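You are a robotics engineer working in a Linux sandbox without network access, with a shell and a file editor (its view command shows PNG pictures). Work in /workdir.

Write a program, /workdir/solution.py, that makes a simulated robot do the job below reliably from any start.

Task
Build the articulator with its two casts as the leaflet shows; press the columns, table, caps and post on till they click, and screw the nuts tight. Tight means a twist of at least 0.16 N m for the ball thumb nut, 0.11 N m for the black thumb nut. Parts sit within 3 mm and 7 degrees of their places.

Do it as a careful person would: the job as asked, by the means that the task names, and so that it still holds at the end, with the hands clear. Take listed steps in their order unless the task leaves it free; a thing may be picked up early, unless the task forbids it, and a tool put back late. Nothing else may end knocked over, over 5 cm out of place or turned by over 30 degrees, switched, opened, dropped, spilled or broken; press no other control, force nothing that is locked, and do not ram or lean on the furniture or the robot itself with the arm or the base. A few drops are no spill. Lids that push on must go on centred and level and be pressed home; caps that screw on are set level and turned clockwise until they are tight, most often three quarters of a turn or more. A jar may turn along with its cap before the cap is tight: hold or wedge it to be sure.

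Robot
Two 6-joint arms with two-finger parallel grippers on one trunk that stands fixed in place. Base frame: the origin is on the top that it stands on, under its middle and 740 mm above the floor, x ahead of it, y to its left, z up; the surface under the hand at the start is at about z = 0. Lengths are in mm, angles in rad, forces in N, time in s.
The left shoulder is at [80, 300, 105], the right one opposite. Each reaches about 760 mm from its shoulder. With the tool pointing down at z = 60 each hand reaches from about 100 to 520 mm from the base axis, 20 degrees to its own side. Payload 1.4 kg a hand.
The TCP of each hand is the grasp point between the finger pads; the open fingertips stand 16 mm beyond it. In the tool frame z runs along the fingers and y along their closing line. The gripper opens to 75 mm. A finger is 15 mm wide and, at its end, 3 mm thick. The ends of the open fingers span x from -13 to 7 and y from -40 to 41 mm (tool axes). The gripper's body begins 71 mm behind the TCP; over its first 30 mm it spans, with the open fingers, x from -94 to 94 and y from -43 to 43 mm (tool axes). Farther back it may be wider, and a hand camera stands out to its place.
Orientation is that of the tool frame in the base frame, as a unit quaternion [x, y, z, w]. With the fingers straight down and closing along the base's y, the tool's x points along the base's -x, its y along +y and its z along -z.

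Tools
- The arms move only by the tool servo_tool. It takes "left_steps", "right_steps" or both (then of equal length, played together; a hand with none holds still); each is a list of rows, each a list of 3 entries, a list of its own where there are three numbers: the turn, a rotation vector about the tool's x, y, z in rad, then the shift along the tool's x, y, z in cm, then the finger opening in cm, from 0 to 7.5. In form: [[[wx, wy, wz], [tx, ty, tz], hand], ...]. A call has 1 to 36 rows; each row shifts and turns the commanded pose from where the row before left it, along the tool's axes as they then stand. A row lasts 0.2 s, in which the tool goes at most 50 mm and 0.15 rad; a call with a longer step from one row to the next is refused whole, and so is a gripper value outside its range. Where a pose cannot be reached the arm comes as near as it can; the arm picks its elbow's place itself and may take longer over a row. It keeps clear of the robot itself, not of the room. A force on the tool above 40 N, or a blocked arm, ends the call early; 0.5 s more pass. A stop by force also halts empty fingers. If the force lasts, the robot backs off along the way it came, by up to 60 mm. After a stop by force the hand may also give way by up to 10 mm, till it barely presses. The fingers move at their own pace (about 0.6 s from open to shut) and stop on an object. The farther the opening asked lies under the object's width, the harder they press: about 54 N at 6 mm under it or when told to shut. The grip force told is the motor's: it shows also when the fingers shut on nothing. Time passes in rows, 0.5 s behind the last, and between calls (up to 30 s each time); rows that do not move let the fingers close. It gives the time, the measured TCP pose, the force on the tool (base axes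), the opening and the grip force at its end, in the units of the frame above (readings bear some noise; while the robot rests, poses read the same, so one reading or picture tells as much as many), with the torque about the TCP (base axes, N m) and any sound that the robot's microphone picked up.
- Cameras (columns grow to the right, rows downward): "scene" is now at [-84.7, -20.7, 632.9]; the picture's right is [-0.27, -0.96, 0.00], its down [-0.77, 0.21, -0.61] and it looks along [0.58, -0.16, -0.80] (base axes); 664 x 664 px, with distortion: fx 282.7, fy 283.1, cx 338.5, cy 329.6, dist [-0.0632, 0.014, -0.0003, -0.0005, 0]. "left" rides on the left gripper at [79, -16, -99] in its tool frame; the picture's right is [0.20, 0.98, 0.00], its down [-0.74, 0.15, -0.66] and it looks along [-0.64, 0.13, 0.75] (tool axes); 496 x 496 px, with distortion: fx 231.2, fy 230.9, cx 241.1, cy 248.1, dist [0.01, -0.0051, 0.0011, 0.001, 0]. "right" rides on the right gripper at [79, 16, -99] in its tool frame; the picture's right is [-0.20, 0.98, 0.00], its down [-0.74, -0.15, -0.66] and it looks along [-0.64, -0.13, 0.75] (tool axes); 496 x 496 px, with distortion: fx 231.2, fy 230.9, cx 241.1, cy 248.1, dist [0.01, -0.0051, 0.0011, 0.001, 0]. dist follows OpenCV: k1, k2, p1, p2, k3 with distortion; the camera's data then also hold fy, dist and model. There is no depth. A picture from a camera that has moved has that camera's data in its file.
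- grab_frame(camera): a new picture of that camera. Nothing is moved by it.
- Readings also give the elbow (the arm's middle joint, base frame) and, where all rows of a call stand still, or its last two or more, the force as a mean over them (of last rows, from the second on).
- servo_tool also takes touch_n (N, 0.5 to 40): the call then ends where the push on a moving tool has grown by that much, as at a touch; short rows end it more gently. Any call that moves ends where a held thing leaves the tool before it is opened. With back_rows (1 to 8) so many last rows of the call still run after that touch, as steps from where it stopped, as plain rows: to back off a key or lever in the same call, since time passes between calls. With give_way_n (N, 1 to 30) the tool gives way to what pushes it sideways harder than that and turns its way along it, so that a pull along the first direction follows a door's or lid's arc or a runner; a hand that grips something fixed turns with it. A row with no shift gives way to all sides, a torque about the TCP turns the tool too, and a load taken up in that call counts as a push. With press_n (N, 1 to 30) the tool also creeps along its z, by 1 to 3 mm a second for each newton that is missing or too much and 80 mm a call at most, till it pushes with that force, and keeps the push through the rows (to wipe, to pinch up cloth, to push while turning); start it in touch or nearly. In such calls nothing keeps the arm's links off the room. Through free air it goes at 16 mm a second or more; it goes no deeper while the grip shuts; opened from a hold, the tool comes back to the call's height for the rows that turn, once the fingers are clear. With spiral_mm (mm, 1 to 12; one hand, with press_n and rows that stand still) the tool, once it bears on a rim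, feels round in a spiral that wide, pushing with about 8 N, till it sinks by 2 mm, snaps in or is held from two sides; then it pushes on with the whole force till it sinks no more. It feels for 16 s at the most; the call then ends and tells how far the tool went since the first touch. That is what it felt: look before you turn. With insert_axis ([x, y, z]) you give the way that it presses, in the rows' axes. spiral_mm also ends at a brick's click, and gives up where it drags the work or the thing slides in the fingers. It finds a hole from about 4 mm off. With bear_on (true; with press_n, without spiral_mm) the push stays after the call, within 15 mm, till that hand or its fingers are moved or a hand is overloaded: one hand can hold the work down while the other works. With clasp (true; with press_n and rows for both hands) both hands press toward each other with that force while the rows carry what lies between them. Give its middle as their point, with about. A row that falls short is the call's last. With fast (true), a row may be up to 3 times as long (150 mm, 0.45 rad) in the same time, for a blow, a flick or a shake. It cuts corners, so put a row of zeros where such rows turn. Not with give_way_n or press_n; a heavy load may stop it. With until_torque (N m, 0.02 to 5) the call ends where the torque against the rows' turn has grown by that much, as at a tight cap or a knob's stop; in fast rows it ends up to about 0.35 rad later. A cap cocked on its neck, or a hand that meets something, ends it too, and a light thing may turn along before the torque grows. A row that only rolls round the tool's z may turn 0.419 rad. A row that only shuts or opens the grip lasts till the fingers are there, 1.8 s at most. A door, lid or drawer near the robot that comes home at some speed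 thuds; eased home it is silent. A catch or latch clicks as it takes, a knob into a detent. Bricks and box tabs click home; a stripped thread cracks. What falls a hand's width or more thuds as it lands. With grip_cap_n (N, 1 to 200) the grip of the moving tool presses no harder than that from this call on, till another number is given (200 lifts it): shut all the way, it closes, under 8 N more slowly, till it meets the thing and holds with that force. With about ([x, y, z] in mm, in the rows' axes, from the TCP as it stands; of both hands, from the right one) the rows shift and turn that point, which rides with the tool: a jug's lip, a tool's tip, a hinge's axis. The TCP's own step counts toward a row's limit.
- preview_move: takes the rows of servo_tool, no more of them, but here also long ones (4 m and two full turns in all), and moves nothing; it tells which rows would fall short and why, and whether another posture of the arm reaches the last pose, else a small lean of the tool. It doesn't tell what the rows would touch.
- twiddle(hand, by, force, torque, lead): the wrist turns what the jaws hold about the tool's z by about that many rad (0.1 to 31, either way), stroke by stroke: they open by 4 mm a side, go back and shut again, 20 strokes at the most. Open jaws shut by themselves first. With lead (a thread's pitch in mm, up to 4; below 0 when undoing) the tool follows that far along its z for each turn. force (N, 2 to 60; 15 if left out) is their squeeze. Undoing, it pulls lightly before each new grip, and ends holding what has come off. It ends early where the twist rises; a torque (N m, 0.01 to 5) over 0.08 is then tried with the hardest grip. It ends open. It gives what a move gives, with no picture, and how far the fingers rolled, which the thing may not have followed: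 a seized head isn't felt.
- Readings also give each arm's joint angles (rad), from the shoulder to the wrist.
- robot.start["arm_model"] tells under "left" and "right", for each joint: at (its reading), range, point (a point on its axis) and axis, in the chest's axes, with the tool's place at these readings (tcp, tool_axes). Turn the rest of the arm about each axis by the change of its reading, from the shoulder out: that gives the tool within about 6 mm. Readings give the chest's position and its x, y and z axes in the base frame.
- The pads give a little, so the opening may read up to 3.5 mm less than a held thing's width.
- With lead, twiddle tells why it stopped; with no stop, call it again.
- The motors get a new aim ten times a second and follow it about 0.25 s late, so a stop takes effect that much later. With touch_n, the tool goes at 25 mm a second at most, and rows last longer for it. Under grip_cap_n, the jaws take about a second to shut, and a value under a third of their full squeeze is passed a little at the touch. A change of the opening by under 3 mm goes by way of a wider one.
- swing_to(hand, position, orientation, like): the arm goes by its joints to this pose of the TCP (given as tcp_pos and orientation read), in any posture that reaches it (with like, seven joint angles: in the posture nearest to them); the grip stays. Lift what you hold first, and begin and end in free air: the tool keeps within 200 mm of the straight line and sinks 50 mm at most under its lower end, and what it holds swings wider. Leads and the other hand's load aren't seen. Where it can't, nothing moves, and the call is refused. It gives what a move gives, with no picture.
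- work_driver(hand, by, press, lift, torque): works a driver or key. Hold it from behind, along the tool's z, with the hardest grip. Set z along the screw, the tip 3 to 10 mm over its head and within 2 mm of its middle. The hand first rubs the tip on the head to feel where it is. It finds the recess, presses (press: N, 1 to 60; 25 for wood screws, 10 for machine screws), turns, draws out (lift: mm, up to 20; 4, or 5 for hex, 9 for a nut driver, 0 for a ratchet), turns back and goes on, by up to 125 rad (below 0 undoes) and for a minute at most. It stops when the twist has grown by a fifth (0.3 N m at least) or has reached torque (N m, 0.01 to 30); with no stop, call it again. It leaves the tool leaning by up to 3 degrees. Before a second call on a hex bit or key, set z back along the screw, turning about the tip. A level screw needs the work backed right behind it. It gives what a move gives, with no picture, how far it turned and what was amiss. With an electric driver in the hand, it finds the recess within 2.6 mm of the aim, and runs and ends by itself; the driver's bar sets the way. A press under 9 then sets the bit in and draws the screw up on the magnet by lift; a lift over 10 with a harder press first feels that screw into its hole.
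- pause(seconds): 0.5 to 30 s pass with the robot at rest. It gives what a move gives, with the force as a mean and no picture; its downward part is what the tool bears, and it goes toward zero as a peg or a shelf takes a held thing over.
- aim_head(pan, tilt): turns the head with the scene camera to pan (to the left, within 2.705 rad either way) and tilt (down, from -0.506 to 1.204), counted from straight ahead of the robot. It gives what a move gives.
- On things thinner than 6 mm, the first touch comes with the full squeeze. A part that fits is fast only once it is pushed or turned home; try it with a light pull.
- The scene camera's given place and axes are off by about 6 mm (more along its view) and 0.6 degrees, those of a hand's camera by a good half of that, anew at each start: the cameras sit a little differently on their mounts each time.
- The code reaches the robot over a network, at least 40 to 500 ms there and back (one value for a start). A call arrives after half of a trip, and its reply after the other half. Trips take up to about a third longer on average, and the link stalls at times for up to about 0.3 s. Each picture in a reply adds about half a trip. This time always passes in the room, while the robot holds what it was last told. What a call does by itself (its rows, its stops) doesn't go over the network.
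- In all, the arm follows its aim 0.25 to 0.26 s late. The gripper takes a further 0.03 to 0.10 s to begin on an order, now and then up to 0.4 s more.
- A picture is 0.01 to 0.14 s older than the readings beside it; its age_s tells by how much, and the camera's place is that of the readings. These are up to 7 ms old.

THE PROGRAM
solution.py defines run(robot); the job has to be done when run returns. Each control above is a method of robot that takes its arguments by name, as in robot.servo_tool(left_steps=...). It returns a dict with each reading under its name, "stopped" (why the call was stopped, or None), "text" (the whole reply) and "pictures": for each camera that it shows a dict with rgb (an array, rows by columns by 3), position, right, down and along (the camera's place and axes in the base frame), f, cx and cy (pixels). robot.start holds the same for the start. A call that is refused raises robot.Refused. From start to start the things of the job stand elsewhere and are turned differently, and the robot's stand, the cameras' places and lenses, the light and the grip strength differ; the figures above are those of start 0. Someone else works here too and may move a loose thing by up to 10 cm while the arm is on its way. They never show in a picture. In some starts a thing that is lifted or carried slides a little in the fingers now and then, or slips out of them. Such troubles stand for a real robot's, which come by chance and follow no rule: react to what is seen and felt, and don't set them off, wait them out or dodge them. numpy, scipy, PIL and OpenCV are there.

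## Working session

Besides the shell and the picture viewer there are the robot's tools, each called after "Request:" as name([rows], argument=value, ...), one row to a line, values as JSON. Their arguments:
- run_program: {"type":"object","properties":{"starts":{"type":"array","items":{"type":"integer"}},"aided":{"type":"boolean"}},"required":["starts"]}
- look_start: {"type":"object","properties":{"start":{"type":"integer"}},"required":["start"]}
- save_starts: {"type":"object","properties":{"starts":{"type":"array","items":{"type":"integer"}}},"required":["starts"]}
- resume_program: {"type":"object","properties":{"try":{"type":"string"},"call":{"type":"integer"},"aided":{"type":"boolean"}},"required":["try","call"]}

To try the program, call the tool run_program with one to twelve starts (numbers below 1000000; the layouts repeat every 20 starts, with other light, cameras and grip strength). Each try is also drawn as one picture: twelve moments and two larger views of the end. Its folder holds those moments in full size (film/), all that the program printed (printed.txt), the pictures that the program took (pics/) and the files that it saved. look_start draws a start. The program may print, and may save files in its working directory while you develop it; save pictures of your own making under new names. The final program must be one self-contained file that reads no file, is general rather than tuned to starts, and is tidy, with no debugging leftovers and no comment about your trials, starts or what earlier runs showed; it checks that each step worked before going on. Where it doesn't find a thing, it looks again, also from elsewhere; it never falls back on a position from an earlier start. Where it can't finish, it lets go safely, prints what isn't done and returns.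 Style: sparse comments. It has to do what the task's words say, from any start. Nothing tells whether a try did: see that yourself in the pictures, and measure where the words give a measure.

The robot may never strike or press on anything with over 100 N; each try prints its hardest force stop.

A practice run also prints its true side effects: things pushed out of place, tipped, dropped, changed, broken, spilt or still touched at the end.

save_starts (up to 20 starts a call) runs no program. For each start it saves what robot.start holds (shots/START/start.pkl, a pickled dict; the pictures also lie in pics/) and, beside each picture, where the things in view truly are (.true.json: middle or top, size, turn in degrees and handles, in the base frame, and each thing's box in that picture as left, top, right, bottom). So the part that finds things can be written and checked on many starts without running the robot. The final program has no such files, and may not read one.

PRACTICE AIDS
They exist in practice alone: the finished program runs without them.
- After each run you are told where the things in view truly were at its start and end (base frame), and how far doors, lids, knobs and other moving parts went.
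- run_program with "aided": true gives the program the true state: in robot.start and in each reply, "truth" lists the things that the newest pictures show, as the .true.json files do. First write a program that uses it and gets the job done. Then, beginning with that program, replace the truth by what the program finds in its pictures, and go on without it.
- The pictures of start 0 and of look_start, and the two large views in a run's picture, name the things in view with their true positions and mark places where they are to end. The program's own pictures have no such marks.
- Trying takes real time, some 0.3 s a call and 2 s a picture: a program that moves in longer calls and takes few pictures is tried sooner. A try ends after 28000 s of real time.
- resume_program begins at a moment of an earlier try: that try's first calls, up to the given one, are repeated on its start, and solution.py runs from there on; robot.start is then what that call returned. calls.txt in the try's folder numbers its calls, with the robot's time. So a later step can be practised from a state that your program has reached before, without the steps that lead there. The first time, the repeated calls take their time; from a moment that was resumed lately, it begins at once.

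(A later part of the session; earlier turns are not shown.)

```bash
cd /workdir; ls; ls src dev runs; wc -l src/*.py dev/*.py
```

```text
dev
pics
runs
shots
solution.py
src
start0
dev:
C.pkl
C2.pkl
V.pkl
X.npy
ba.py
ba2.py
base0.py
build.py
c12.pkl
cam.py
col.pkl
dims.json
fing.py
fing2.py
fr.py
fr2.py
k0.py
k1.py
k2.py
k3.py
lg.sh
lib.py
m1.py
m2.py
m3.py
m4.py
m5.py
models.py
ortho.py
ov.py
rect.py
sheet.py
sim.py
t1.py
t10.py
t11.py
t12.py
t13.py
t2.py
t3.py
t4.py
t5.py
t6.py
t7.py
t8.py
t9.py
wrap.py
x0.npy
zoom.py

runs:
002_start1
003_start2
004_start2
005_start2
006_start2
007_start2
007_start7
008_start0
009_start0
009_start3
010_start0
010_start3
011_start3
012_start0
012_start1
012_start2
012_start5
012_start6
012_start8
013_start0
013_start1
013_start2
013_start5
013_start6
013_start8
014_start3
014_start4

src:
a_geom.py
b_arm.py
c_cam.py
d_parts.py
e_world.py
f_view.py
g_arms.py
h_plan.py
i_eyes.py
j_job.py
   303 src/a_geom.py
    57 src/b_arm.py
   105 src/c_cam.py
   176 src/d_parts.py
   191 src/e_world.py
   286 src/f_view.py
   186 src/g_arms.py
    99 src/h_plan.py
   101 src/i_eyes.py
   284 src/j_job.py
    61 dev/ba.py
    88 dev/ba2.py
    41 dev/base0.py
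     4 dev/build.py
    25 dev/cam.py
    16 dev/fing.py
    51 dev/fing2.py
    25 dev/fr.py
    29 dev/fr2.py
    55 dev/k0.py
    55 dev/k1.py
    37 dev/k2.py
    30 dev/k3.py
    50 dev/lib.py
     9 dev/m1.py
    25 dev/m2.py
    17 dev/m3.py
    35 dev/m4.py
    22 dev/m5.py
    83 dev/models.py
    19 dev/ortho.py
    14 dev/ov.py
    41 dev/rect.py
    13 dev/sheet.py
    36 dev/sim.py
    11 dev/t1.py
    14 dev/t10.py
    15 dev/t11.py
    18 dev/t12.py
    10 dev/t13.py
    11 dev/t2.py
    26 dev/t3.py
    17 dev/t4.py
    22 dev/t5.py
    10 dev/t6.py
    16 dev/t7.py
    14 dev/t8.py
    16 dev/t9.py
    96 dev/wrap.py
    13 dev/zoom.py
  2978 total
```

```bash
cd /workdir; cat src/a_geom.py src/b_arm.py src/c_cam.py
```

```text
"""Builds the dental articulator of the leaflet.

Every part has a small solid model. The models' edges are fitted to the pictures in one Kalman
filter that also learns how far the arms and cameras lie from their readings.
Lengths are in mm. A part's frame has z up from its foot and x toward the articulator's hinge.
"""
import re
from collections import Counter, namedtuple
from functools import cached_property, lru_cache
from itertools import product

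import cv2
import numpy as np
from scipy.spatial import ConvexHull
from scipy.spatial.transform import Rotation

HANDS = ('left', 'right')
UP = np.array([0., 0., 1.])


# ---------------------------------------------------------------- rigid motions

def rot(vector):
    return cv2.Rodrigues(np.asarray(vector, float))[0]


def rotvec(matrix):
    return cv2.Rodrigues(matrix[:3, :3])[0].ravel()


def cross(a, b):
    return a[..., [1, 2, 0]] * b[..., [2, 0, 1]] - a[..., [2, 0, 1]] * b[..., [1, 2, 0]]


def pose(position=(0, 0, 0), matrix=None):
    T = np.eye(4)
    T[:3, 3] = position
    if matrix is not None:
        T[:3, :3] = matrix
    return T


def flat(x=0., y=0., z=0., yaw=0.):
    return pose((x, y, z), rot(UP * yaw))


def inv(T):
    return pose(-T[:3, :3].T @ T[:3, 3], T[:3, :3].T)


def carry(T, points):
    return np.asarray(points, float) @ T[:3, :3].T + T[:3, 3]


def nudge(T, step):
    """T shifted by step[:3] and turned about its own origin by step[3:], both in outer axes."""
    return pose(T[:3, 3] + step[:3], rot(step[3:]) @ T[:3, :3])


def between(A, B):
    """The step that nudges A to B."""
    return np.concatenate([B[:3, 3] - A[:3, 3], rotvec(B[:3, :3] @ A[:3, :3].T)])


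def skew(v):
    return np.array([[0, -v[2], v[1]], [v[2], 0, -v[0]], [-v[1], v[0], 0]])


def lever(offset):
    """Maps a step of a body about one point to the same step about a point at this offset."""
    A = np.eye(6)
    A[:3, 3:] = -skew(offset)
    return A


def turned(matrix):
    A = np.zeros((6, 6))
    A[:3, :3] = A[3:, 3:] = matrix[:3, :3]
    return A


def unit(v):
    return v / np.maximum(np.linalg.norm(v, axis=-1, keepdims=True), 1e-9)


def norm(v):
    return float(np.dot(v, v)) ** .5


def angle(a, b):
    return np.arccos(np.clip(a @ b, -1, 1))


def toward(a, b, turn=None):
    """The rotation that takes the direction a to b, or only so far toward it."""
    return rot(unit(cross(a, b) + (0, 1e-7, 0)) * (angle(a, b) if turn is None else turn))


def yaw_of(T):
    return np.arctan2(T[1, 0], T[0, 0])


def tilt_of(T):
    return angle(T[:3, 2], UP)


def heading(vector):
    return np.arctan2(vector[1], vector[0])


def wrap(turn):
    return (turn + np.pi) % (2 * np.pi) - np.pi


# ---------------------------------------------------------------- solid models

def circle(radius, x=0., y=0., n=32):
    a = np.arange(n) * 2 * np.pi / n
    return np.c_[x + radius * np.cos(a), y + radius * np.sin(a)]


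def rounded(x0, x1, y0, y1, radius):
    corners = ((x1, y1, -1, -1), (x0, y1, 1, -1), (x0, y0, 1, 1), (x1, y0, -1, 1))
    return np.array([(x + radius * (i + np.cos(a)), y + radius * (j + np.sin(a)))
                     for k, (x, y, i, j) in enumerate(corners)
                     for a in (k + np.linspace(0, 1, 5)) * np.pi / 2])


def mirrored(half):
    """A counter-clockwise outline from its left half, listed from the rear to the front."""
    return np.array(list(half) + [(x, -y) for x, y in half[::-1] if y], float)


def box(x0, x1, y0, y1, z0, z1):
    return np.array(list(product((x0, x1), (y0, y1), (z0, z1))), float)


def thinned(points, cell):
    return np.unique(np.floor(points / cell), axis=0, return_index=True)[1]


Solid = namedtuple('Solid', 'planes middle radius colour hull pad')


class Shape:
    """Convex solids, and sample points on every edge that a picture could show."""

    def __init__(self, spacing=2.):
        self.spacing, self.solids, self.rows = spacing, [], [np.empty((0, 13))]

    def hull(self, points, colour='black', pad=0.):
        """A convex solid; pad is the room that it wants around it."""
        hull = ConvexHull(points)
        middle = (hull.min_bound + hull.max_bound) / 2
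        self.solids.append(Solid(np.unique(np.round(hull.equations, 5), axis=0), middle,
                                 np.linalg.norm(hull.points - middle, axis=1).max(), colour, hull, pad))
        return self

    def edges(self, a, b, n1, n2, sharp):
        """Edges from a to b between faces n1 and n2; blunt ones show only on the outline."""
        a, b, n1, n2 = np.broadcast_arrays(*map(np.atleast_2d, (a, b, n1, n2)))
        length = np.linalg.norm(b - a, axis=1)
        count = np.ceil(length / self.spacing).astype(int)
        i = np.repeat(np.arange(len(a)), count)
        share = (np.arange(len(i)) - (np.cumsum(count) - count)[i] + 0.5) / count[i]
        self.rows.append(np.c_[a[i] + (b - a)[i] * share[:, None], ((b - a) / count[:, None])[i],
                               n1[i], n2[i], np.broadcast_to(sharp, len(a))[i]])
        return self

    def loft(self, levels, colour, rims=None):
        """A solid through outlines [(z, polygon)]; rims lists the outlines that show as edges."""
        V = np.array([np.c_[p, np.full(len(p), z)] for z, p in levels])
        ahead = np.roll(V, -1, axis=1)
        faces = unit(cross(ahead[:-1] - V[:-1] + ahead[1:] - V[1:], V[1:] - V[:-1]))
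        ends = np.broadcast_to(UP, (1,) + V.shape[1:])
        stack = np.concatenate([-ends, faces, ends])
        for k in range(len(V)):
            if rims is None or k in rims:
                self.edges(V[k], ahead[k], stack[k], stack[k + 1], True)
            elif 0 < k < len(V) - 1 or k == len(V) - 1:
                self.edges(V[k], ahead[k], stack[k], stack[k + 1], False)
        for k, side in enumerate(faces):
            self.edges(V[k], V[k + 1], np.roll(side, 1, axis=0), side, False)
        return self.hull(V.reshape(-1, 3), colour)

    def prism(self, outline, z0, z1, colour, rims=None):
        return self.loft([(z0, outline), (z1, outline)], colour, rims)

    def lathe(self, profile, colour, x=0., y=0., rims=None):
        n = 32 if max(r for r, _ in profile) > 5 else 16
        return self.loft([(z, circle(r, x, y, n)) for r, z in profile], colour, rims)

    def rod(self, radius, z0, z1, colour, x=0., y=0., rims=None):
        return self.lathe([(radius, z0), (radius, z1)], colour, x, y, rims)

    def peg(self, radius, z0, z1, x=0., y=0., colour='steel', nose=3.):
        return self.lathe([(radius, z0), (radius, z1 - nose), (radius * .5, z1)], colour, x, y, rims=())

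    def mark(self, outline, z):
        a = np.c_[outline, np.full(len(outline), z)]
        return self.edges(a, np.roll(a, -1, axis=0), UP, UP, True)

    def hole(self, radius, z, x=0., y=0.):
        return self.mark(circle(radius, x, y, 16 if radius < 6 else 40), z)

    def done(self):
        rows = np.concatenate(self.rows)
        self.point, self.step, self.n1, self.n2 = (rows[:, i:i + 3] for i in (0, 3, 6, 9))
        self.sharp = rows[:, 12] > 0
        self.corners = np.concatenate([s.hull.points for s in self.solids])
        self.low, self.high = self.corners.min(0), self.corners.max(0)
        self.middle = (self.low + self.high) / 2
        self.radius = np.linalg.norm(self.corners - self.middle, axis=1).max()
        return self

    @cached_property
    def skin(self):
        """Points all over the surface, their normals and their colours."""
        found, chance = [], np.random.default_rng(0)
        for k, solid in enumerate(self.solids):
            a, b, c = solid.hull.points[solid.hull.simplices].transpose(1, 0, 2)
            area = np.linalg.norm(cross(b - a, c - a), axis=1) / 2
            i = chance.choice(len(area), int(area.sum() / self.spacing ** 2) + 8, p=area / area.sum())
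            u, v, w = chance.dirichlet(np.ones(3), len(i)).T[..., None]
            found.append(np.c_[u * a[i] + v * b[i] + w * c[i], solid.hull.equations[i, :3], np.full(len(i), k)])
        found = np.concatenate(found)
        for solid in self.solids:
            found = found[((found[:, :3] + .3 * found[:, 3:6]) @ solid.planes[:, :3].T + solid.planes[:, 3]).max(1) > 0]
        found = found[thinned(found[:, :3], 2 * self.spacing)]
        return found[:, :3], found[:, 3:6], np.array([s.colour for s in self.solids])[found[:, 6].astype(int)]

    @cached_property
    def colour(self):
        """The colour that shows most from above."""
        colours, counts = np.unique(self.skin[2][self.skin[1][:, 2] > -.5], return_counts=True)
        return colours[counts.argmax()]

    @cached_property
    def cloud(self):
        points = np.r_[self.corners, self.point, self.skin[0]]
        return points[thinned(points, 2 * self.spacing)]

    @cached_property
    def centre(self):
        """The centre of mass."""
        corners = np.concatenate([np.insert(s.hull.points[s.hull.simplices], 0, s.hull.points.mean(0), axis=1) for s in self.solids])
        return np.average(corners.mean(1), axis=0, weights=abs(np.linalg.det(corners[:, 1:] - corners[:, :1])))

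    @cached_property
    def footings(self):
        """The upward directions, in the shape's frame, in which it can rest on level ground."""
        planes = np.unique(np.round(ConvexHull(self.corners).equations, 4), axis=0)
        height = -planes[:, :3] @ self.centre - planes[:, 3]
        feet = self.centre + height[:, None] * planes[:, :3]
        return -unit(planes[((feet @ planes[:, :3].T + planes[:, 3]).max(1) < .02) & (height < 40), :3])

    def settle(self, up):
        """The footing to which the shape tips when it is let go with this direction upward."""
        arms = self.corners - self.centre
        for _ in range(60):
            foot = arms[(arms @ up).argmin()]
            up = unit(up + .04 * unit(foot - (foot @ up) * up))
        return self.footings[(self.footings @ up).argmax()]

    def lying(self, matrix):
        """The pose with these axes in which the shape touches z = 0 with its middle over the origin."""
        return pose(-(matrix @ self.middle) * (1, 1, 0) - (self.corners @ matrix[2]).min() * UP, matrix)

    def showing(self, eye):
        """Indices of the samples that lie on an edge as seen from eye."""
        view = unit(eye - self.point)
        a, b = (self.n1 * view).sum(1), (self.n2 * view).sum(1)
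        return np.flatnonzero((a * b < 0) | (self.sharp & (a > .1) & (b > .1)))

    def hides(self, eye, points, margin=-0.25):
        """Which of the points the shape hides from eye."""
        hidden = np.zeros(len(points), bool)
        ray = points - eye
        way = unit(ray)

        def near(index, middle, radius):
            along = way[index] @ (middle - eye)
            return index[(middle - eye) @ (middle - eye) - along ** 2 < (radius + max(margin, 0)) ** 2]

        close = near(np.arange(len(points)), self.middle, self.radius)
        for planes, middle, radius, *_ in self.solids if len(close) else ():
            i = near(close, middle, radius)
            if len(i):
                rate = ray[i] @ planes[:, :3].T
                t = (margin - planes[:, :3] @ eye - planes[:, 3]) / np.where(abs(rate) < 1e-9, 1e-9, rate)
                enter = np.where(rate < -1e-9, t, 0).max(1)
                hidden[i] |= (enter > 0) & (enter < np.where(rate >= -1e-9, t, 1).min(1, initial=1))
        return hidden

    def distance(self, points, reach=25.):
        """A lower bound of the points' least distance from the padded shape."""
        least = reach
        points = points[((points > self.low - reach - 10) & (points < self.high + reach + 10)).all(1)]
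        for solid in self.solids if len(points) else ():
            near = points[((points - solid.middle) ** 2).sum(1) < (solid.radius + solid.pad + max(least, 0)) ** 2]
            if len(near):
                least = min(least, (near @ solid.planes[:, :3].T + solid.planes[:, 3]).max(1).min() - solid.pad)
        return least

# ---------------------------------------------------------------- arm kinematics

class Chain:
    """The six turning joints of one arm."""
    JOINTS = [0, 1, 3, 4, 5, 6]
    MASSES = np.array([1.4, 1., .8, .8]) * (np.arange(6)[:, None] <= (1, 2, 3, 5))

    def __init__(self, model, chest):
        self.at, self.range, self.point, axis = (np.array(model[k], float)[self.JOINTS]
                                                 for k in ('at', 'range', 'point', 'axis'))
        self.axis, self.point = unit(axis), self.point + chest
        u, _, v = np.linalg.svd(np.array(model['tool_axes'], float).T)
        self.tool = pose(np.array(model['tcp']) + chest, u @ v)
        self.twist = np.zeros((6, 4, 4))
        self.twist[:, :3, :3], self.twist[:, :3, 3] = [skew(a) for a in self.axis], cross(self.point, self.axis)

    def forward(self, q):
        """The tool's pose, its Jacobian, and a point on each joint's axis."""
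        turn = (q - self.at)[:, None, None]
        links = np.eye(4) + np.sin(turn) * self.twist + (1 - np.cos(turn)) * (self.twist @ self.twist)
        for i in range(1, 6):
            links[i] = links[i - 1] @ links[i]
        axes = (links[:, :3, :3] @ self.axis[:, :, None])[..., 0]
        points = (links[:, :3, :3] @ self.point[:, :, None])[..., 0] + links[:, :3, 3]
        T = links[5] @ self.tool
        return T, np.concatenate([cross(axes, T[:3, 3] - points).T, axes.T]), points

    def solve(self, T, q=None):
        """Joint angles for the pose, or None where the arm is too short."""
        if q is None:
            q = np.array([0, .3, 1.6, 1., np.pi / 2, 0])
            out = carry(T, (-43, 0, -167)) - self.point[0]
            q[0] = np.arctan2(out[1], out[0]) * self.axis[0, 2]
            now, J, _ = self.forward(q)
            x = T[:3, 0] - J[3:, 5] * (J[3:, 5] @ T[:3, 0])
            q[5] = np.arctan2(cross(now[:3, 0], x) @ J[3:, 5], now[:3, 0] @ x)
        for _ in range(16):
            now, J, _ = self.forward(q)
            error = between(now, T)
            if norm(error[:3]) < .02 and norm(error[3:]) < 1e-4:
                return q if q[2] > .3 else None
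            step = np.linalg.solve(J + 1e-6 * np.eye(6), error)
            if q[2] < .1:
                break
            q = q + step * min(1, .5 / abs(step).max())
        return None

    def room(self, q):
        """How far the joints are from their ends."""
        return -1. if q is None else min((q - self.range[:, 0]).min(), (self.range[:, 1] - q).min())

    def weight(self, q):
        """Roughly the torque of gravity on each joint, in N m."""
        T, J, points = self.forward(q)
        centres = np.array([(points[1] + points[2]) / 2, (points[2] + points[3]) / 2, points[4], carry(T, (-43, 0, -90))])
        return (cross(self.MASSES @ centres - self.MASSES.sum(1)[:, None] * points, UP) * J[3:].T).sum(1) * -.0098

# ---------------------------------------------------------------- pictures

# Redness and yellowness with their spreads, and the range of brightness, in the light that makes the board BOARD_COLOUR.
TINTS = {'black': (1, -1.5, 2.2, 3, 0, 62), 'blue': (-10, -40, 5, 11, 10, 110), 'board': (-3, -9, 2.2, 3, 35, 110),
         'brass': (6, 17, 4, 8, 18, 170), 'green': (-24, 8, 7, 4.5, 20, 170), 'orange': (20, 25, 6, 7, 35, 180),
         'pink': (27, 7, 7, 4.5, 25, 160), 'red': (37, 18, 11, 6.5, 10, 140), 'sand': (4, 12, 2.5, 4, 55, 200),
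         'sky': (-3, -6, 3, 5, 30, 180), 'steel': (0, -2.5, 3, 3.5, 45, 300), 'teal': (-25, -15, 8, 4.5, 25, 180),
         'white': (0, -1, 2.5, 3.5, 62, 300), 'wood': (7.5, 11, 2.2, 3.5, 40, 150), 'yellow': (6, 31, 4, 8, 50, 190)}
BOARD_COLOUR = np.array([62., 70., 88.])


class Picture:
    """One camera frame with its lens, and the edge measures that the fitting needs."""
    BINS = 8

    def __init__(self, data):
        self.rgb = np.asarray(data['rgb'])
        self.size = self.rgb.shape[0]
        self.focal = np.array([data['f'], data.get('fy', data['f'])])
        self.centre = np.array([data['cx'], data['cy']])
        self.dist = np.array(data.get('dist', np.zeros(5)), float)
        u, _, v = np.linalg.svd(np.array([data['right'], data['down'], data['along']], float).T)
        self.told = pose(data['position'], u @ v)
        self.image = cv2.GaussianBlur(self.rgb.astype(np.float32), (0, 0), 0.6)
        self.balance(np.array([128, 130, 134]) / np.median(self.image[::4, ::4].reshape(-1, 3), axis=0))

    def project(self, local):
        x, y = np.moveaxis(local[..., :2] / np.maximum(local[..., 2:], 1.), -1, 0)
        k1, k2, p1, p2, _ = self.dist
        r2 = np.minimum(x * x + y * y, 4.)
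        gain = 1 + r2 * (k1 + k2 * r2)
        return np.stack([x * gain + 2 * p1 * x * y + p2 * (r2 + 2 * x * x),
                         y * gain + p1 * (r2 + 2 * y * y) + 2 * p2 * x * y], -1) * self.focal + self.centre

    def inside(self, pixels, border=5):
        return ((pixels > border) & (pixels < self.size - 1 - border)).all(-1)

    def sample(self, pixels, how=cv2.INTER_LINEAR):
        grid = np.asarray(pixels, np.float32)
        grid = grid.reshape(len(grid), -1, 2)
        out = [cv2.remap(self.image, g, None, how, borderMode=cv2.BORDER_REPLICATE)
               for g in np.array_split(grid, len(grid) // 30000 + 1)]
        return np.concatenate(out).reshape(np.shape(pixels)[:-1] + (3,))

    def cells(self, pixels):
        u, v = np.moveaxis(np.clip(pixels + .5, 0, self.size - 1).astype(np.int32), -1, 0)
        return v * self.size + u

    def balance(self, gain):
        r, g, b = (self.image * gain.astype(np.float32)).reshape(-1, 3).T
        total = r + g + b
        self.hues, self.maps = (100 * (r - g) / (total + 30), 50 * (r + g - 2 * b) / (total + 30), total / 3), {}

    def tint(self, colour):
        """How well every pixel fits a colour (0 to 1)."""
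        if colour not in self.maps:
            (a, b, light), (a0, b0, da, db, dark, bright) = self.hues, TINTS[colour]
            off = ((a - a0) / da) ** 2 + ((b - b0) / db) ** 2 + (np.maximum(np.maximum(dark - light, light - bright), 0) / 8) ** 2
            self.maps[colour] = 1 / (1 + (off / 3) ** 2)
        return self.maps[colour]

    def tint_score(self, pixels, colours):
        cells = self.cells(pixels)
        return sum(self.tint(c)[cells[..., colours == c]].sum(-1) for c in set(colours)) / max(len(colours), 1)

    def edge_score(self, pixels, normals, weights, blur):
        bins = np.rint(np.arctan2(normals[..., 1], normals[..., 0]) / np.pi * self.BINS).astype(np.int32) % self.BINS
        return self.edge_map(blur).ravel()[bins * self.size ** 2 + self.cells(pixels)] @ (weights / weights.sum())

    def edge_map(self, blur):
        """For each edge direction, how much every pixel looks like such an edge (0 to 1)."""
        if blur not in self.maps:
            gx, gy = (cv2.Sobel(self.image, cv2.CV_32F, *d, scale=1 / 8) for d in ((1, 0), (0, 1)))
            xx, xy, yy = (gx * gx).sum(2), (gx * gy).sum(2), (gy * gy).sum(2)
            size = np.sqrt(xx + yy)
            around = cv2.dilate(size, np.ones((3, 3)))
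            strength = size / (around + 4) * (size / (around + 1e-3)) ** 2
            way = np.arctan2(2 * xy, xx - yy)
            layers = [strength * np.maximum(np.cos(way - k * 2 * np.pi / self.BINS), 0) ** 2
                      for k in range(self.BINS)]
            grow = np.ones((2 * int(blur // 2) + 1,) * 2)
            self.maps[blur] = np.array([cv2.GaussianBlur(cv2.dilate(m.astype(np.float32), grow), (0, 0), .7 * blur)
                                        for m in layers])
        return self.maps[blur]

    def find_edges(self, pixels, normals, reach):
        """Offset along each normal to the likeliest edge, its strength and its step in brightness."""
        offsets = np.arange(-reach - 1, reach + 1.01, 0.5)
        along = normals[:, ::-1] * (1, -1)
        line = pixels[:, None] + offsets[None, :, None] * normals[:, None]
        profile = sum(self.sample(line + s * along[:, None], cv2.INTER_CUBIC) for s in (-.7, .7)) / 2
        slope = profile[:, 2:] - profile[:, :-2]
        size = np.linalg.norm(slope, axis=2)
        mid, before, after = size[:, 1:-1], size[:, :-2], size[:, 2:]
        offsets = offsets[2:-2]
        peak = np.where((mid >= before) & (mid > after), mid, 0)
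        k = (np.sqrt(peak) * np.exp(-.5 * (offsets / (.6 * reach)) ** 2)).argmax(1)
        i = np.arange(len(k))
        bend = np.minimum(before[i, k] + after[i, k] - 2 * mid[i, k], -1e-6)
        offset = offsets[k] + np.clip(.25 * (before[i, k] - after[i, k]) / bend, -.25, .25)
        near, far = profile[i, np.maximum(k - 1, 0)], profile[i, np.minimum(k + 5, profile.shape[1] - 1)]
        contrast = (far - near).sum(1) / ((far + near).sum(1) + 1)
        return offset, peak[i, k], contrast
```

```bash
cd /workdir; cat src/d_parts.py src/e_world.py
```

```text
# ---------------------------------------------------------------- the kit and the hands

PLATE = mirrored([(27.4, 22), (17.95, 31.9), (-7.95, 27.9), (-23.35, 14.95), (-27.35, 0)])
ARCH = mirrored([(21.8, 24.5), (-7.5, 13.7), (-12, 10.4), (-14.8, 6.2), (-16, 2)])
SIDES = (1, -1)


def ridge(shape, half_width, z0, z1, colour, rims):
    """Adds a band that follows the dental arch."""
    way = unit(np.diff(ARCH, axis=0))
    normal = np.c_[way[:, 1], -way[:, 0]]
    mitre = (normal[1:] + normal[:-1]) / (1 + (normal[1:] * normal[:-1]).sum(1))[:, None]
    out = np.r_[normal[:1], mitre, normal[-1:]] * half_width
    line = {(side, z): np.c_[ARCH + side * out, np.full(len(ARCH), z)] for side in SIDES for z in (z0, z1)}
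    for i in range(len(way)):
        shape.hull(np.concatenate([points[i:i + 2] for points in line.values()]), colour)
    for (side, z), points in line.items() if rims else ():
        shape.edges(points[:-1], points[1:], side * np.c_[normal, np.zeros(len(way))], UP * np.sign(z - (z0 + z1) / 2), True)
    return shape


def base_shape():
    shape = Shape().prism(rounded(-21.3, 21.3, -74.8, 74.8, 8.6), 0, 17.4, 'white')
    shape.prism(mirrored([(-21.3, 45.7), (-79.7, 35.9), (-135.1, 20)]), 0, 17.4, 'white')
    for side, colour in zip(SIDES, ('red', 'blue')):
        shape.rod(14.5, 17, 17.5, colour, 0, 55 * side, rims=()).hole(14.5, 17.5, 0, 55 * side)
        shape.peg(4, 17.4, 31, 0, 55 * side)
    return shape.peg(3.6, 17.4, 25, -42).peg(2.6, 17.4, 25, -76).peg(3, 17.4, 26, -118)


def column_shape(colour):
    return Shape().rod(9.35, 0, 66.7, colour).peg(3, 66.7, 86)


def bar_shape():
    shape = Shape().prism(rounded(-10.9, 10.9, -67.9, 67.9, 6), 0, 10, 'steel')
    for y in (-55, -28, 28, 55):
        shape.hole(3.6, 10, 0, y)
    return shape


def ball_nut_shape():
    ball = [(5 * np.cos(a), 27.5 + 5 * np.sin(a)) for a in np.linspace(-1, 1.45, 9)]
    shape = Shape().rod(11.65, 0, 12.7, 'brass').lathe([(5.4, 12.7), (2.9, 16)], 'steel', rims=(0,))
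    return shape.rod(2.8, 16, 23.3, 'steel', rims=()).lathe(ball, 'steel', rims=())


def green_shape():
    shape = Shape().prism(PLATE, 0, 8.7, 'green').hole(4.2, 8.7, 18).hole(3.2, 8.7, -16)
    return shape.peg(3.1, 8.7, 15.8, 8, 16, 'green').peg(3.1, 8.7, 15.8, 8, -16, 'green')


def lower_shape():
    shape = Shape().prism(PLATE, 0, 14.4, 'white').prism(PLATE, 14.4, 27.2, 'sand', rims=(1,))
    return ridge(shape, 4.5, 27.2, 40, 'sand', False)


def upper_shape():
    shape = Shape().prism(PLATE, 12.7, 25.1, 'sky').prism(PLATE, 25.1, 39.6, 'white', rims=(1,))
    shape.peg(3.1, 39.6, 47, 8, 16, 'white').peg(3.1, 39.6, 47, 8, -16, 'white')
    return ridge(shape, 4.5, 0, 12.7, 'sky', False)


def orange_shape():
    shape = Shape().prism(PLATE, 0, 8.7, 'orange').hole(3.5, 8.7, 8, 16).hole(3.5, 8.7, 8, -16)
    return shape.peg(3, 8.7, 16.7, 19).peg(2.5, 8.7, 27, -5.6, nose=1)


def frame_shape():
    shape = Shape().prism(mirrored([(13, 67.9), (-13, 67.9)]), 0, 10, 'steel')
    shape.prism(mirrored([(-13, 22), (-129.9, 11.9)]), 0, 10, 'steel')
    shape.rows = [rows[(abs(rows[:, 0] + 13) > .01) | (abs(rows[:, 1]) > 21.99)] for rows in shape.rows]
    for side in SIDES:
        shape.prism(rounded(-12.5, 12.5, 55 * side - 12.5, 55 * side + 12.5, 1.5), 10, 16.5, 'black')
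        shape.peg(3, 16.5, 24.5, 0, 55 * side).hole(3.1, 10, 0, 28 * side)
    return shape.peg(3, 10, 18).hole(4, 10, -41).hole(4, 10, -66).hole(4.6, 10, -118)


def lock_pin_shape():
    return Shape().rod(6.9, 41, 57, 'yellow').lathe([(1.2, 0), (2.4, 3), (2.4, 41)], 'steel', rims=())


def incisal_pin_shape():
    shape = Shape().lathe([(1.5, 0), (3.9, 6), (3.9, 104)], 'steel', rims=())
    return shape.rod(6.9, 104, 122, 'steel').peg(3, 122, 130)


def knob_shape(radius, height, colour, chamfer=.05):
    return Shape().lathe([(radius, 0), (radius, height - chamfer), (radius - chamfer, height)], colour, rims=(0, 2))


# A grip is its middle (x, y), the heights that the pads may cover, the closing direction (None: any) and the width.
Grip = namedtuple('Grip', 'x y low high way width')
# A part sits at seat on another, meets it depth mm earlier, and looks the same in so many turns (0: round).
Part = namedtuple('Part', 'shape on seat depth joint turns grips')


def round_part(shape, on, seat, depth, joint, low, high, width):
    return Part(shape.done(), on, seat, depth, joint, 0, [Grip(0, 0, low, high, None, width)])


def plate_part(shape, on, seat, depth, low, high):
    return Part(shape.done(), on, seat, depth, 'rest', 1, [
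        Grip(8, 0, low, high, np.pi / 2, 63.8), Grip(0, 0, low, high, 0, 55),
        Grip(2, 3.7, low, high, .84, 61.2), Grip(2, -3.7, low, high, -.84, 61.2)])


PARTS = {
    'red column': round_part(column_shape('red'), 'base', (0, 55, 18.3), 13, 'click', 40, 66, 18.8),
    'blue column': round_part(column_shape('blue'), 'base', (0, -55, 18.3), 13, 'click', 40, 66, 18.8),
    'cross bar': Part(bar_shape().done(), 'base', (0, 0, 85.8), 18.3, 'rest', 2, [Grip(0, 0, 1.8, 10, 0, 22)]),
    'left ball nut': round_part(ball_nut_shape(), 'red column', (0, 0, 77.7), 8.3, 'screw', 4, 12.5, 23.3),
    'right ball nut': round_part(ball_nut_shape(), 'blue column', (0, 0, 77.7), 8.3, 'screw', 4, 12.5, 23.3),
    'green plate': plate_part(green_shape(), 'base', (-60, 0, 18), 7.5, 1.8, 8.7),
    'incisal table': round_part(knob_shape(15.9, 11.8, 'black', 1), 'base', (-118, 0, 18), 8.5, 'click', 3.5, 11, 32),
    'lower cast': plate_part(lower_shape(), 'green plate', (0, 0, 8.8), 7.2, 17, 27),
    'wax bite': Part(ridge(Shape(), 7.85, 0, 11, 'pink', True).done(), 'lower cast', (-1.5, 0, 36), 4, 'rest', 1,
                     [Grip(8, 19.4 * side, 2, 11, 1.924 * side, 15.8) for side in SIDES]),
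    'upper cast': plate_part(upper_shape(), 'lower cast', (0, 0, 43), 4, 22, 39),
    'orange plate': plate_part(orange_shape(), 'upper cast', (0, 0, 39.7), 7.4, 1.8, 8.7),
    'upper frame': Part(frame_shape().done(), 'base', (0, 0, 118), 18, 'rest', 1, [Grip(-36, 0, 2, 10, np.pi / 2, 41)]),
    'black nut': round_part(knob_shape(14.6, 13.7, 'black', .75), 'orange plate', (-5.8, 0, 18.7), 8.3, 'screw', 4, 13, 29.3),
    'post': round_part(knob_shape(7.47, 32.9, 'white'), 'upper frame', (0, 0, 10), 8, 'click', 14, 32, 15),
    'left teal cap': round_part(knob_shape(11.05, 11.9, 'teal', .65), 'upper frame', (0, 55, 16.5), 8, 'click', 3.5, 11, 22.3),
    'right teal cap': round_part(knob_shape(11.05, 11.9, 'teal', .65), 'upper frame', (0, -55, 16.5), 8, 'click', 3.5, 11, 22.3),
    'incisal pin': round_part(incisal_pin_shape(), 'upper frame', (-118, 0, -88.4), 98.4, 'pin', 105, 122, 13.8),
    'left lock pin': round_part(lock_pin_shape(), 'upper frame', (0, 28, -31), 41, 'pin', 44, 57, 13.8),
    'right lock pin': round_part(lock_pin_shape(), 'upper frame', (0, -28, -31), 41, 'pin', 44, 57, 13.8),
    'red cap': round_part(knob_shape(8.87, 11.9, 'red'), 'incisal pin', (0, 0, 122), 8, 'click', 3.5, 11, 17.8),
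}
BOARD = Shape(5).prism(rounded(-149.6, 149.6, -349.6, 349.6, 12), -8, 0, 'board').done()
SHAPES = {'board': BOARD, 'base': base_shape().done(), 'rack': Shape().prism(rounded(-12, 12, -55, 55, 3.3), 0, 34, 'wood').done(),
          **{name: part.shape for name, part in PARTS.items()}}
TURNS = {'board': 2, 'base': 1, 'rack': 2, **{name: part.turns for name, part in PARTS.items()}}
PINS = [name for name, part in PARTS.items() if part.joint == 'pin']
PLAIN = ['incisal table', 'black nut', 'post', 'left teal cap', 'right teal cap', 'red cap']
RACK_HOLES = (-40, 0, 40)
THREAD = 6.6
TIGHT = {'left ball nut': .16, 'right ball nut': .16, 'black nut': .11}
COVERS = {'left ball nut': 'cross bar', 'lower cast': 'green plate', 'wax bite': 'lower cast', 'upper cast': 'wax bite',
          'orange plate': 'upper cast', 'upper frame': 'orange plate', 'black nut': 'upper frame', 'red cap': 'incisal pin'}


@lru_cache(None)
def rests(name):
    """The poses in which a thing can lie on level ground, upright first."""
    ups, found = SHAPES[name].footings, [] if name in PINS else [UP]
    if TURNS[name] == 0:
        ups = np.c_[np.hypot(ups[:, 0], ups[:, 1]), 0 * ups[:, 0], ups[:, 2]]
    for up in ups[np.argsort(-ups[:, 2])]:
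        if all(up @ other < .99 for other in found) and (up[2] > -.9 or name not in PLAIN + ['cross bar']):
            found.append(up)
    return [SHAPES[name].lying(toward(up, UP)) for up in found]


FINGER = ((16.3, -4.7, 2.6), (2.9, -17, 4.9), (-11.6, -27, 7.4), (-49.4, -54, 23.3), (-60, -64, 26))


@lru_cache(None)
def hand_shape(hand, gap):
    """The gripper with its camera in the tool frame; the edges are the fingers' outlines."""
    shape, eye = Shape(), np.array([79., -16. if hand == 'left' else 16., -99.])
    for side in SIDES:
        slices = [box(back, 6.2, side * gap / 2, side * (gap / 2 + thick), z, z) for z, back, thick in FINGER]
        for near, far, pad in zip(slices, slices[1:], (0, 1.5, 2.5, 4)):
            shape.hull(np.r_[near, far], pad=pad)
        outline = np.array([(-26, 0, -10.1), (-17, 0, 2.9), (-4.7, 0, 16.3), (5, 0, 16.3), (6, 2.6, 16.3),
                            (6.35, 7.4, -11.65), (6.2, 23.3, -49.4)]) * (1, side, 1) + (0, side * gap / 2, 0)
        i = np.array([0, 1, 3, 4, 5])
        shape.edges(outline[i], outline[i + 1], unit(eye), unit(eye), True)
    shape.hull(box(-88, 7, -gap / 2 - 26, gap / 2 + 26, -72, -59), pad=4).hull(box(-94, 8, -43, 43, -101, -59), pad=4)
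    shape.hull(box(-80, -6, -37, 37, -215, -101), pad=8)
    shape.hull(np.r_[box(-17, 17, -18, 18, -22, 14) + eye, box(-6, -6, -12, 12, -150, -110)], pad=8)
    return shape.done()


# ---------------------------------------------------------------- the filter

def spread(shift, lift, tip, twist):
    """Standard deviations of a pose step: sideways, up, tipping and about the upright."""
    return np.array([shift, shift, lift, tip, tip, twist], float)


class Node:
    """A pose in the frame of a parent, with six error states from index on."""

    def __init__(self, name, index, shape=None):
        self.name, self.shape, self.states = name, shape, slice(index, index + 6)
        self.parent, self.local, self.known = None, np.eye(4), False


class World:
    """Where the things, hands and cameras truly are, with one covariance over all of it."""
    PLAY = np.array([.002, .002, .0025, .003, .003, .003])

    def __init__(self, start, shapes):
        names = list(shapes) + ['scene'] + [hand + end for hand in HANDS for end in (' camera', ' foot')]
        self.nodes = {name: Node(name, 6 * i, shapes.get(name)) for i, name in enumerate(names)}
        self.errors = {hand: slice(6 * len(names) + 18 * i, 6 * len(names) + 18 * i + 18) for i, hand in enumerate(HANDS)}
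        self.size = 6 * len(names) + 36
        self.cover = np.zeros((self.size, self.size))
        self.chains = {hand: Chain(start['arm_model'][hand], np.array(start['chest position'])) for hand in HANDS}
        self.joint_errors = {hand: np.zeros((3, 6)) for hand in HANDS}
        self.q, self.read, self.gap, self.mounts, self.located = {}, {}, {}, {}, {}
        self.sense(start)
        for hand in HANDS:
            self.joint_errors[hand][1, 3] = .005
            self.loosen(hand + ' foot', (8, 4, 3, .008, .014, 0), self.chains[hand].point[1])
            sigma = np.r_[.012, .018, .02, .038, .03, .04, 0, .0007, .0015, .006, .005, 0, self.PLAY]
            self.cover[self.errors[hand], self.errors[hand]] = np.diag(sigma ** 2)
            self.mounts[hand] = inv(self.read[hand]) @ Picture(start['pictures'][hand]).told
            self.put(hand + ' camera', hand, self.mounts[hand], (3.2, 2.2, 3.4, .005, .005, .005))

    def sense(self, reply):
        for hand in HANDS:
            self.q.setdefault(hand, np.array(reply[hand + '_joint angles'])[Chain.JOINTS])
            T = pose(reply[hand + '_tcp_pos'], Rotation.from_quat(reply[hand + '_orientation']).as_matrix())
            self.follow(hand, T, np.array(reply[hand + '_joint angles'])[Chain.JOINTS])
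            self.gap[hand] = reply[hand + '_finger_gap']

    def follow(self, hand, T, q):
        """Takes in a read pose. What the joints err beyond offset and sag fades as they travel."""
        exact = self.chains[hand].solve(T, q)
        q = exact if exact is not None and abs(exact - q).max() < .1 else q
        travel = abs(q - self.q[hand])
        keep = np.exp(-travel / .4 - travel.max() / .6 - .05 * (travel.max() > .002))
        play = np.arange(self.errors[hand].stop - 6, self.errors[hand].stop)
        self.joint_errors[hand] = self.joint_errors[hand] * [np.ones(6), np.ones(6), keep]
        self.cover[play] *= keep[:, None]
        self.cover[:, play] *= keep
        self.cover[play, play] += self.PLAY ** 2 * (1 - keep ** 2)
        self.read[hand], self.q[hand], self.located = T, q, {}

    def joints(self, hand, T, near=None):
        """The joint readings at which the hand truly has the pose T; None out of reach."""
        q = self.chains[hand].solve(inv(self.nodes[hand + ' foot'].local) @ T, near)
        return None if q is None else q - self.slack(hand, q - self.joint_errors[hand][0])

    def tool(self, hand, q):
        """The true pose of the hand at the joint readings q, and its joints' places."""
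        foot = self.nodes[hand + ' foot'].local
        T, _, joints = self.chains[hand].forward(q + self.slack(hand, q))
        return foot @ T, carry(foot, joints)

    def slack(self, hand, q):
        """How far the joints truly stand from the readings q."""
        offset, sag, play = self.joint_errors[hand]
        return offset + sag * self.chains[hand].weight(q) + play * np.exp(-abs(q - self.q[hand]).max() / .4)

    def at(self, name):
        return self.locate(name)[0]

    def locate(self, name):
        """The pose in the base frame and its Jacobian over the states."""
        if name not in self.located:
            self.located[name] = self.work_out(name)
        return self.located[name]

    def work_out(self, name):
        J = np.zeros((6, self.size))
        if name is None:
            return np.eye(4), J
        if name in HANDS:
            q, chain = self.q[name], self.chains[name]
            T, Jq, _ = chain.forward(q + self.slack(name, q))
            foot, J = self.locate(name + ' foot')
            J = lever(foot[:3, :3] @ T[:3, 3]) @ J
            J[:, self.errors[name]] = turned(foot) @ np.c_[Jq, Jq * chain.weight(q), Jq]
            return foot @ T, J
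        node = self.nodes[name]
        parent, J = self.locate(node.parent)
        T = parent @ node.local
        J = lever(T[:3, 3] - parent[:3, 3]) @ J
        J[:, node.states] = turned(parent)
        return T, J

    def relative(self, name, parent):
        (T, J), (P, Jp) = self.locate(name), self.locate(parent)
        return inv(P) @ T, turned(P).T @ (J - lever(T[:3, 3] - P[:3, 3]) @ Jp)

    def doubt(self, name, parent):
        J = self.relative(name, parent)[1]
        return np.sqrt(np.maximum(((J @ self.cover) * J).sum(1), 0))

    def put(self, name, parent, local, sigma):
        node = self.nodes[name]
        node.parent, node.local, node.known, self.located = parent, local, True, {}
        self.cover[node.states] = self.cover[:, node.states] = 0
        self.loosen(name, sigma)

    def forget(self, name):
        """Marks a thing as missing; it keeps its last place as a hint."""
        self.attach(name, 'board')
        self.nodes[name].known = False

    def loosen(self, name, sigma, about=(0, 0, 0)):
        node = self.nodes[name]
        A = lever(-node.local[:3, :3] @ np.asarray(about, float))
        self.cover[node.states, node.states] += A @ np.diag(np.square(sigma)) @ A.T

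    def loosen_alone(self, name, sigma):
        """Loosens a thing without what lies on it."""
        children = [n for n, node in self.nodes.items() if node.parent == name]
        for child in children:
            self.attach(child, None)
        self.loosen(name, sigma)
        for child in children:
            self.attach(child, name)

    def attach(self, name, parent):
        node = self.nodes[name]
        node.local, J = self.relative(name, parent)
        node.parent, self.located = parent, {}
        self.cover[node.states] = J @ self.cover
        self.cover[:, node.states] = self.cover @ J.T

    def expect(self, name, parent, local, sigma):
        """Takes in that name lies about there in the parent's frame."""
        now, J = self.relative(name, parent)
        gain = self.cover @ J.T @ np.linalg.inv(J @ self.cover @ J.T + np.diag(np.square(sigma)))
        self.apply(gain @ between(now, local))
        self.cover = self.cover - gain @ J @ self.cover

    def apply(self, step):
        self.located = {}
        for node in self.nodes.values():
            node.local = nudge(node.local, step[node.states])
        for hand in HANDS:
            self.joint_errors[hand] = self.joint_errors[hand] + step[self.errors[hand]].reshape(3, 6)

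    def save(self):
        return [(n.parent, n.local, n.known) for n in self.nodes.values()], dict(self.joint_errors), self.cover.copy()

    def restore(self, saved):
        for node, state in zip(self.nodes.values(), saved[0]):
            node.parent, node.local, node.known = state
        self.joint_errors, self.cover, self.located = dict(saved[1]), saved[2].copy(), {}

    def things(self):
        return [name for name, node in self.nodes.items() if node.shape and self.known(name)]

    def known(self, name):
        return name not in self.nodes or (self.nodes[name].known and self.known(self.nodes[name].parent))

    def root(self, name):
        """The loose thing that name is a part of, or lies on."""
        parent = self.nodes[name].parent if name in self.nodes else None
        return self.root(parent) if parent in SHAPES and parent != 'board' else name

    def family(self, name):
        return [name] + [kin for n, node in self.nodes.items() if node.parent == name and node.known and node.shape for kin in self.family(n)]

    def shape(self, name):
        return hand_shape(name, round(self.gap[name])) if name in HANDS else self.nodes[name].shape

    def rods(self, hand, q=None):
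        """The arm's links, each as two ends and a radius."""
        p = self.tool(hand, self.q[hand] if q is None else q)[1]
        return [(p[0] - 60 * UP, p[1], 50), (p[1], p[2], 45), (p[2], p[3], 45), (p[3], p[5], 42)]

    def limbs(self, hand):
        shape, ball = Shape(8), unit(np.r_[box(-1, 1, -1, 1, -1, 1), np.eye(3), -np.eye(3)])
        for a, b, radius in self.rods(hand):
            shape.hull(np.r_[a + (radius + 12) * ball, b + (radius + 12) * ball])
        return shape.done()
```

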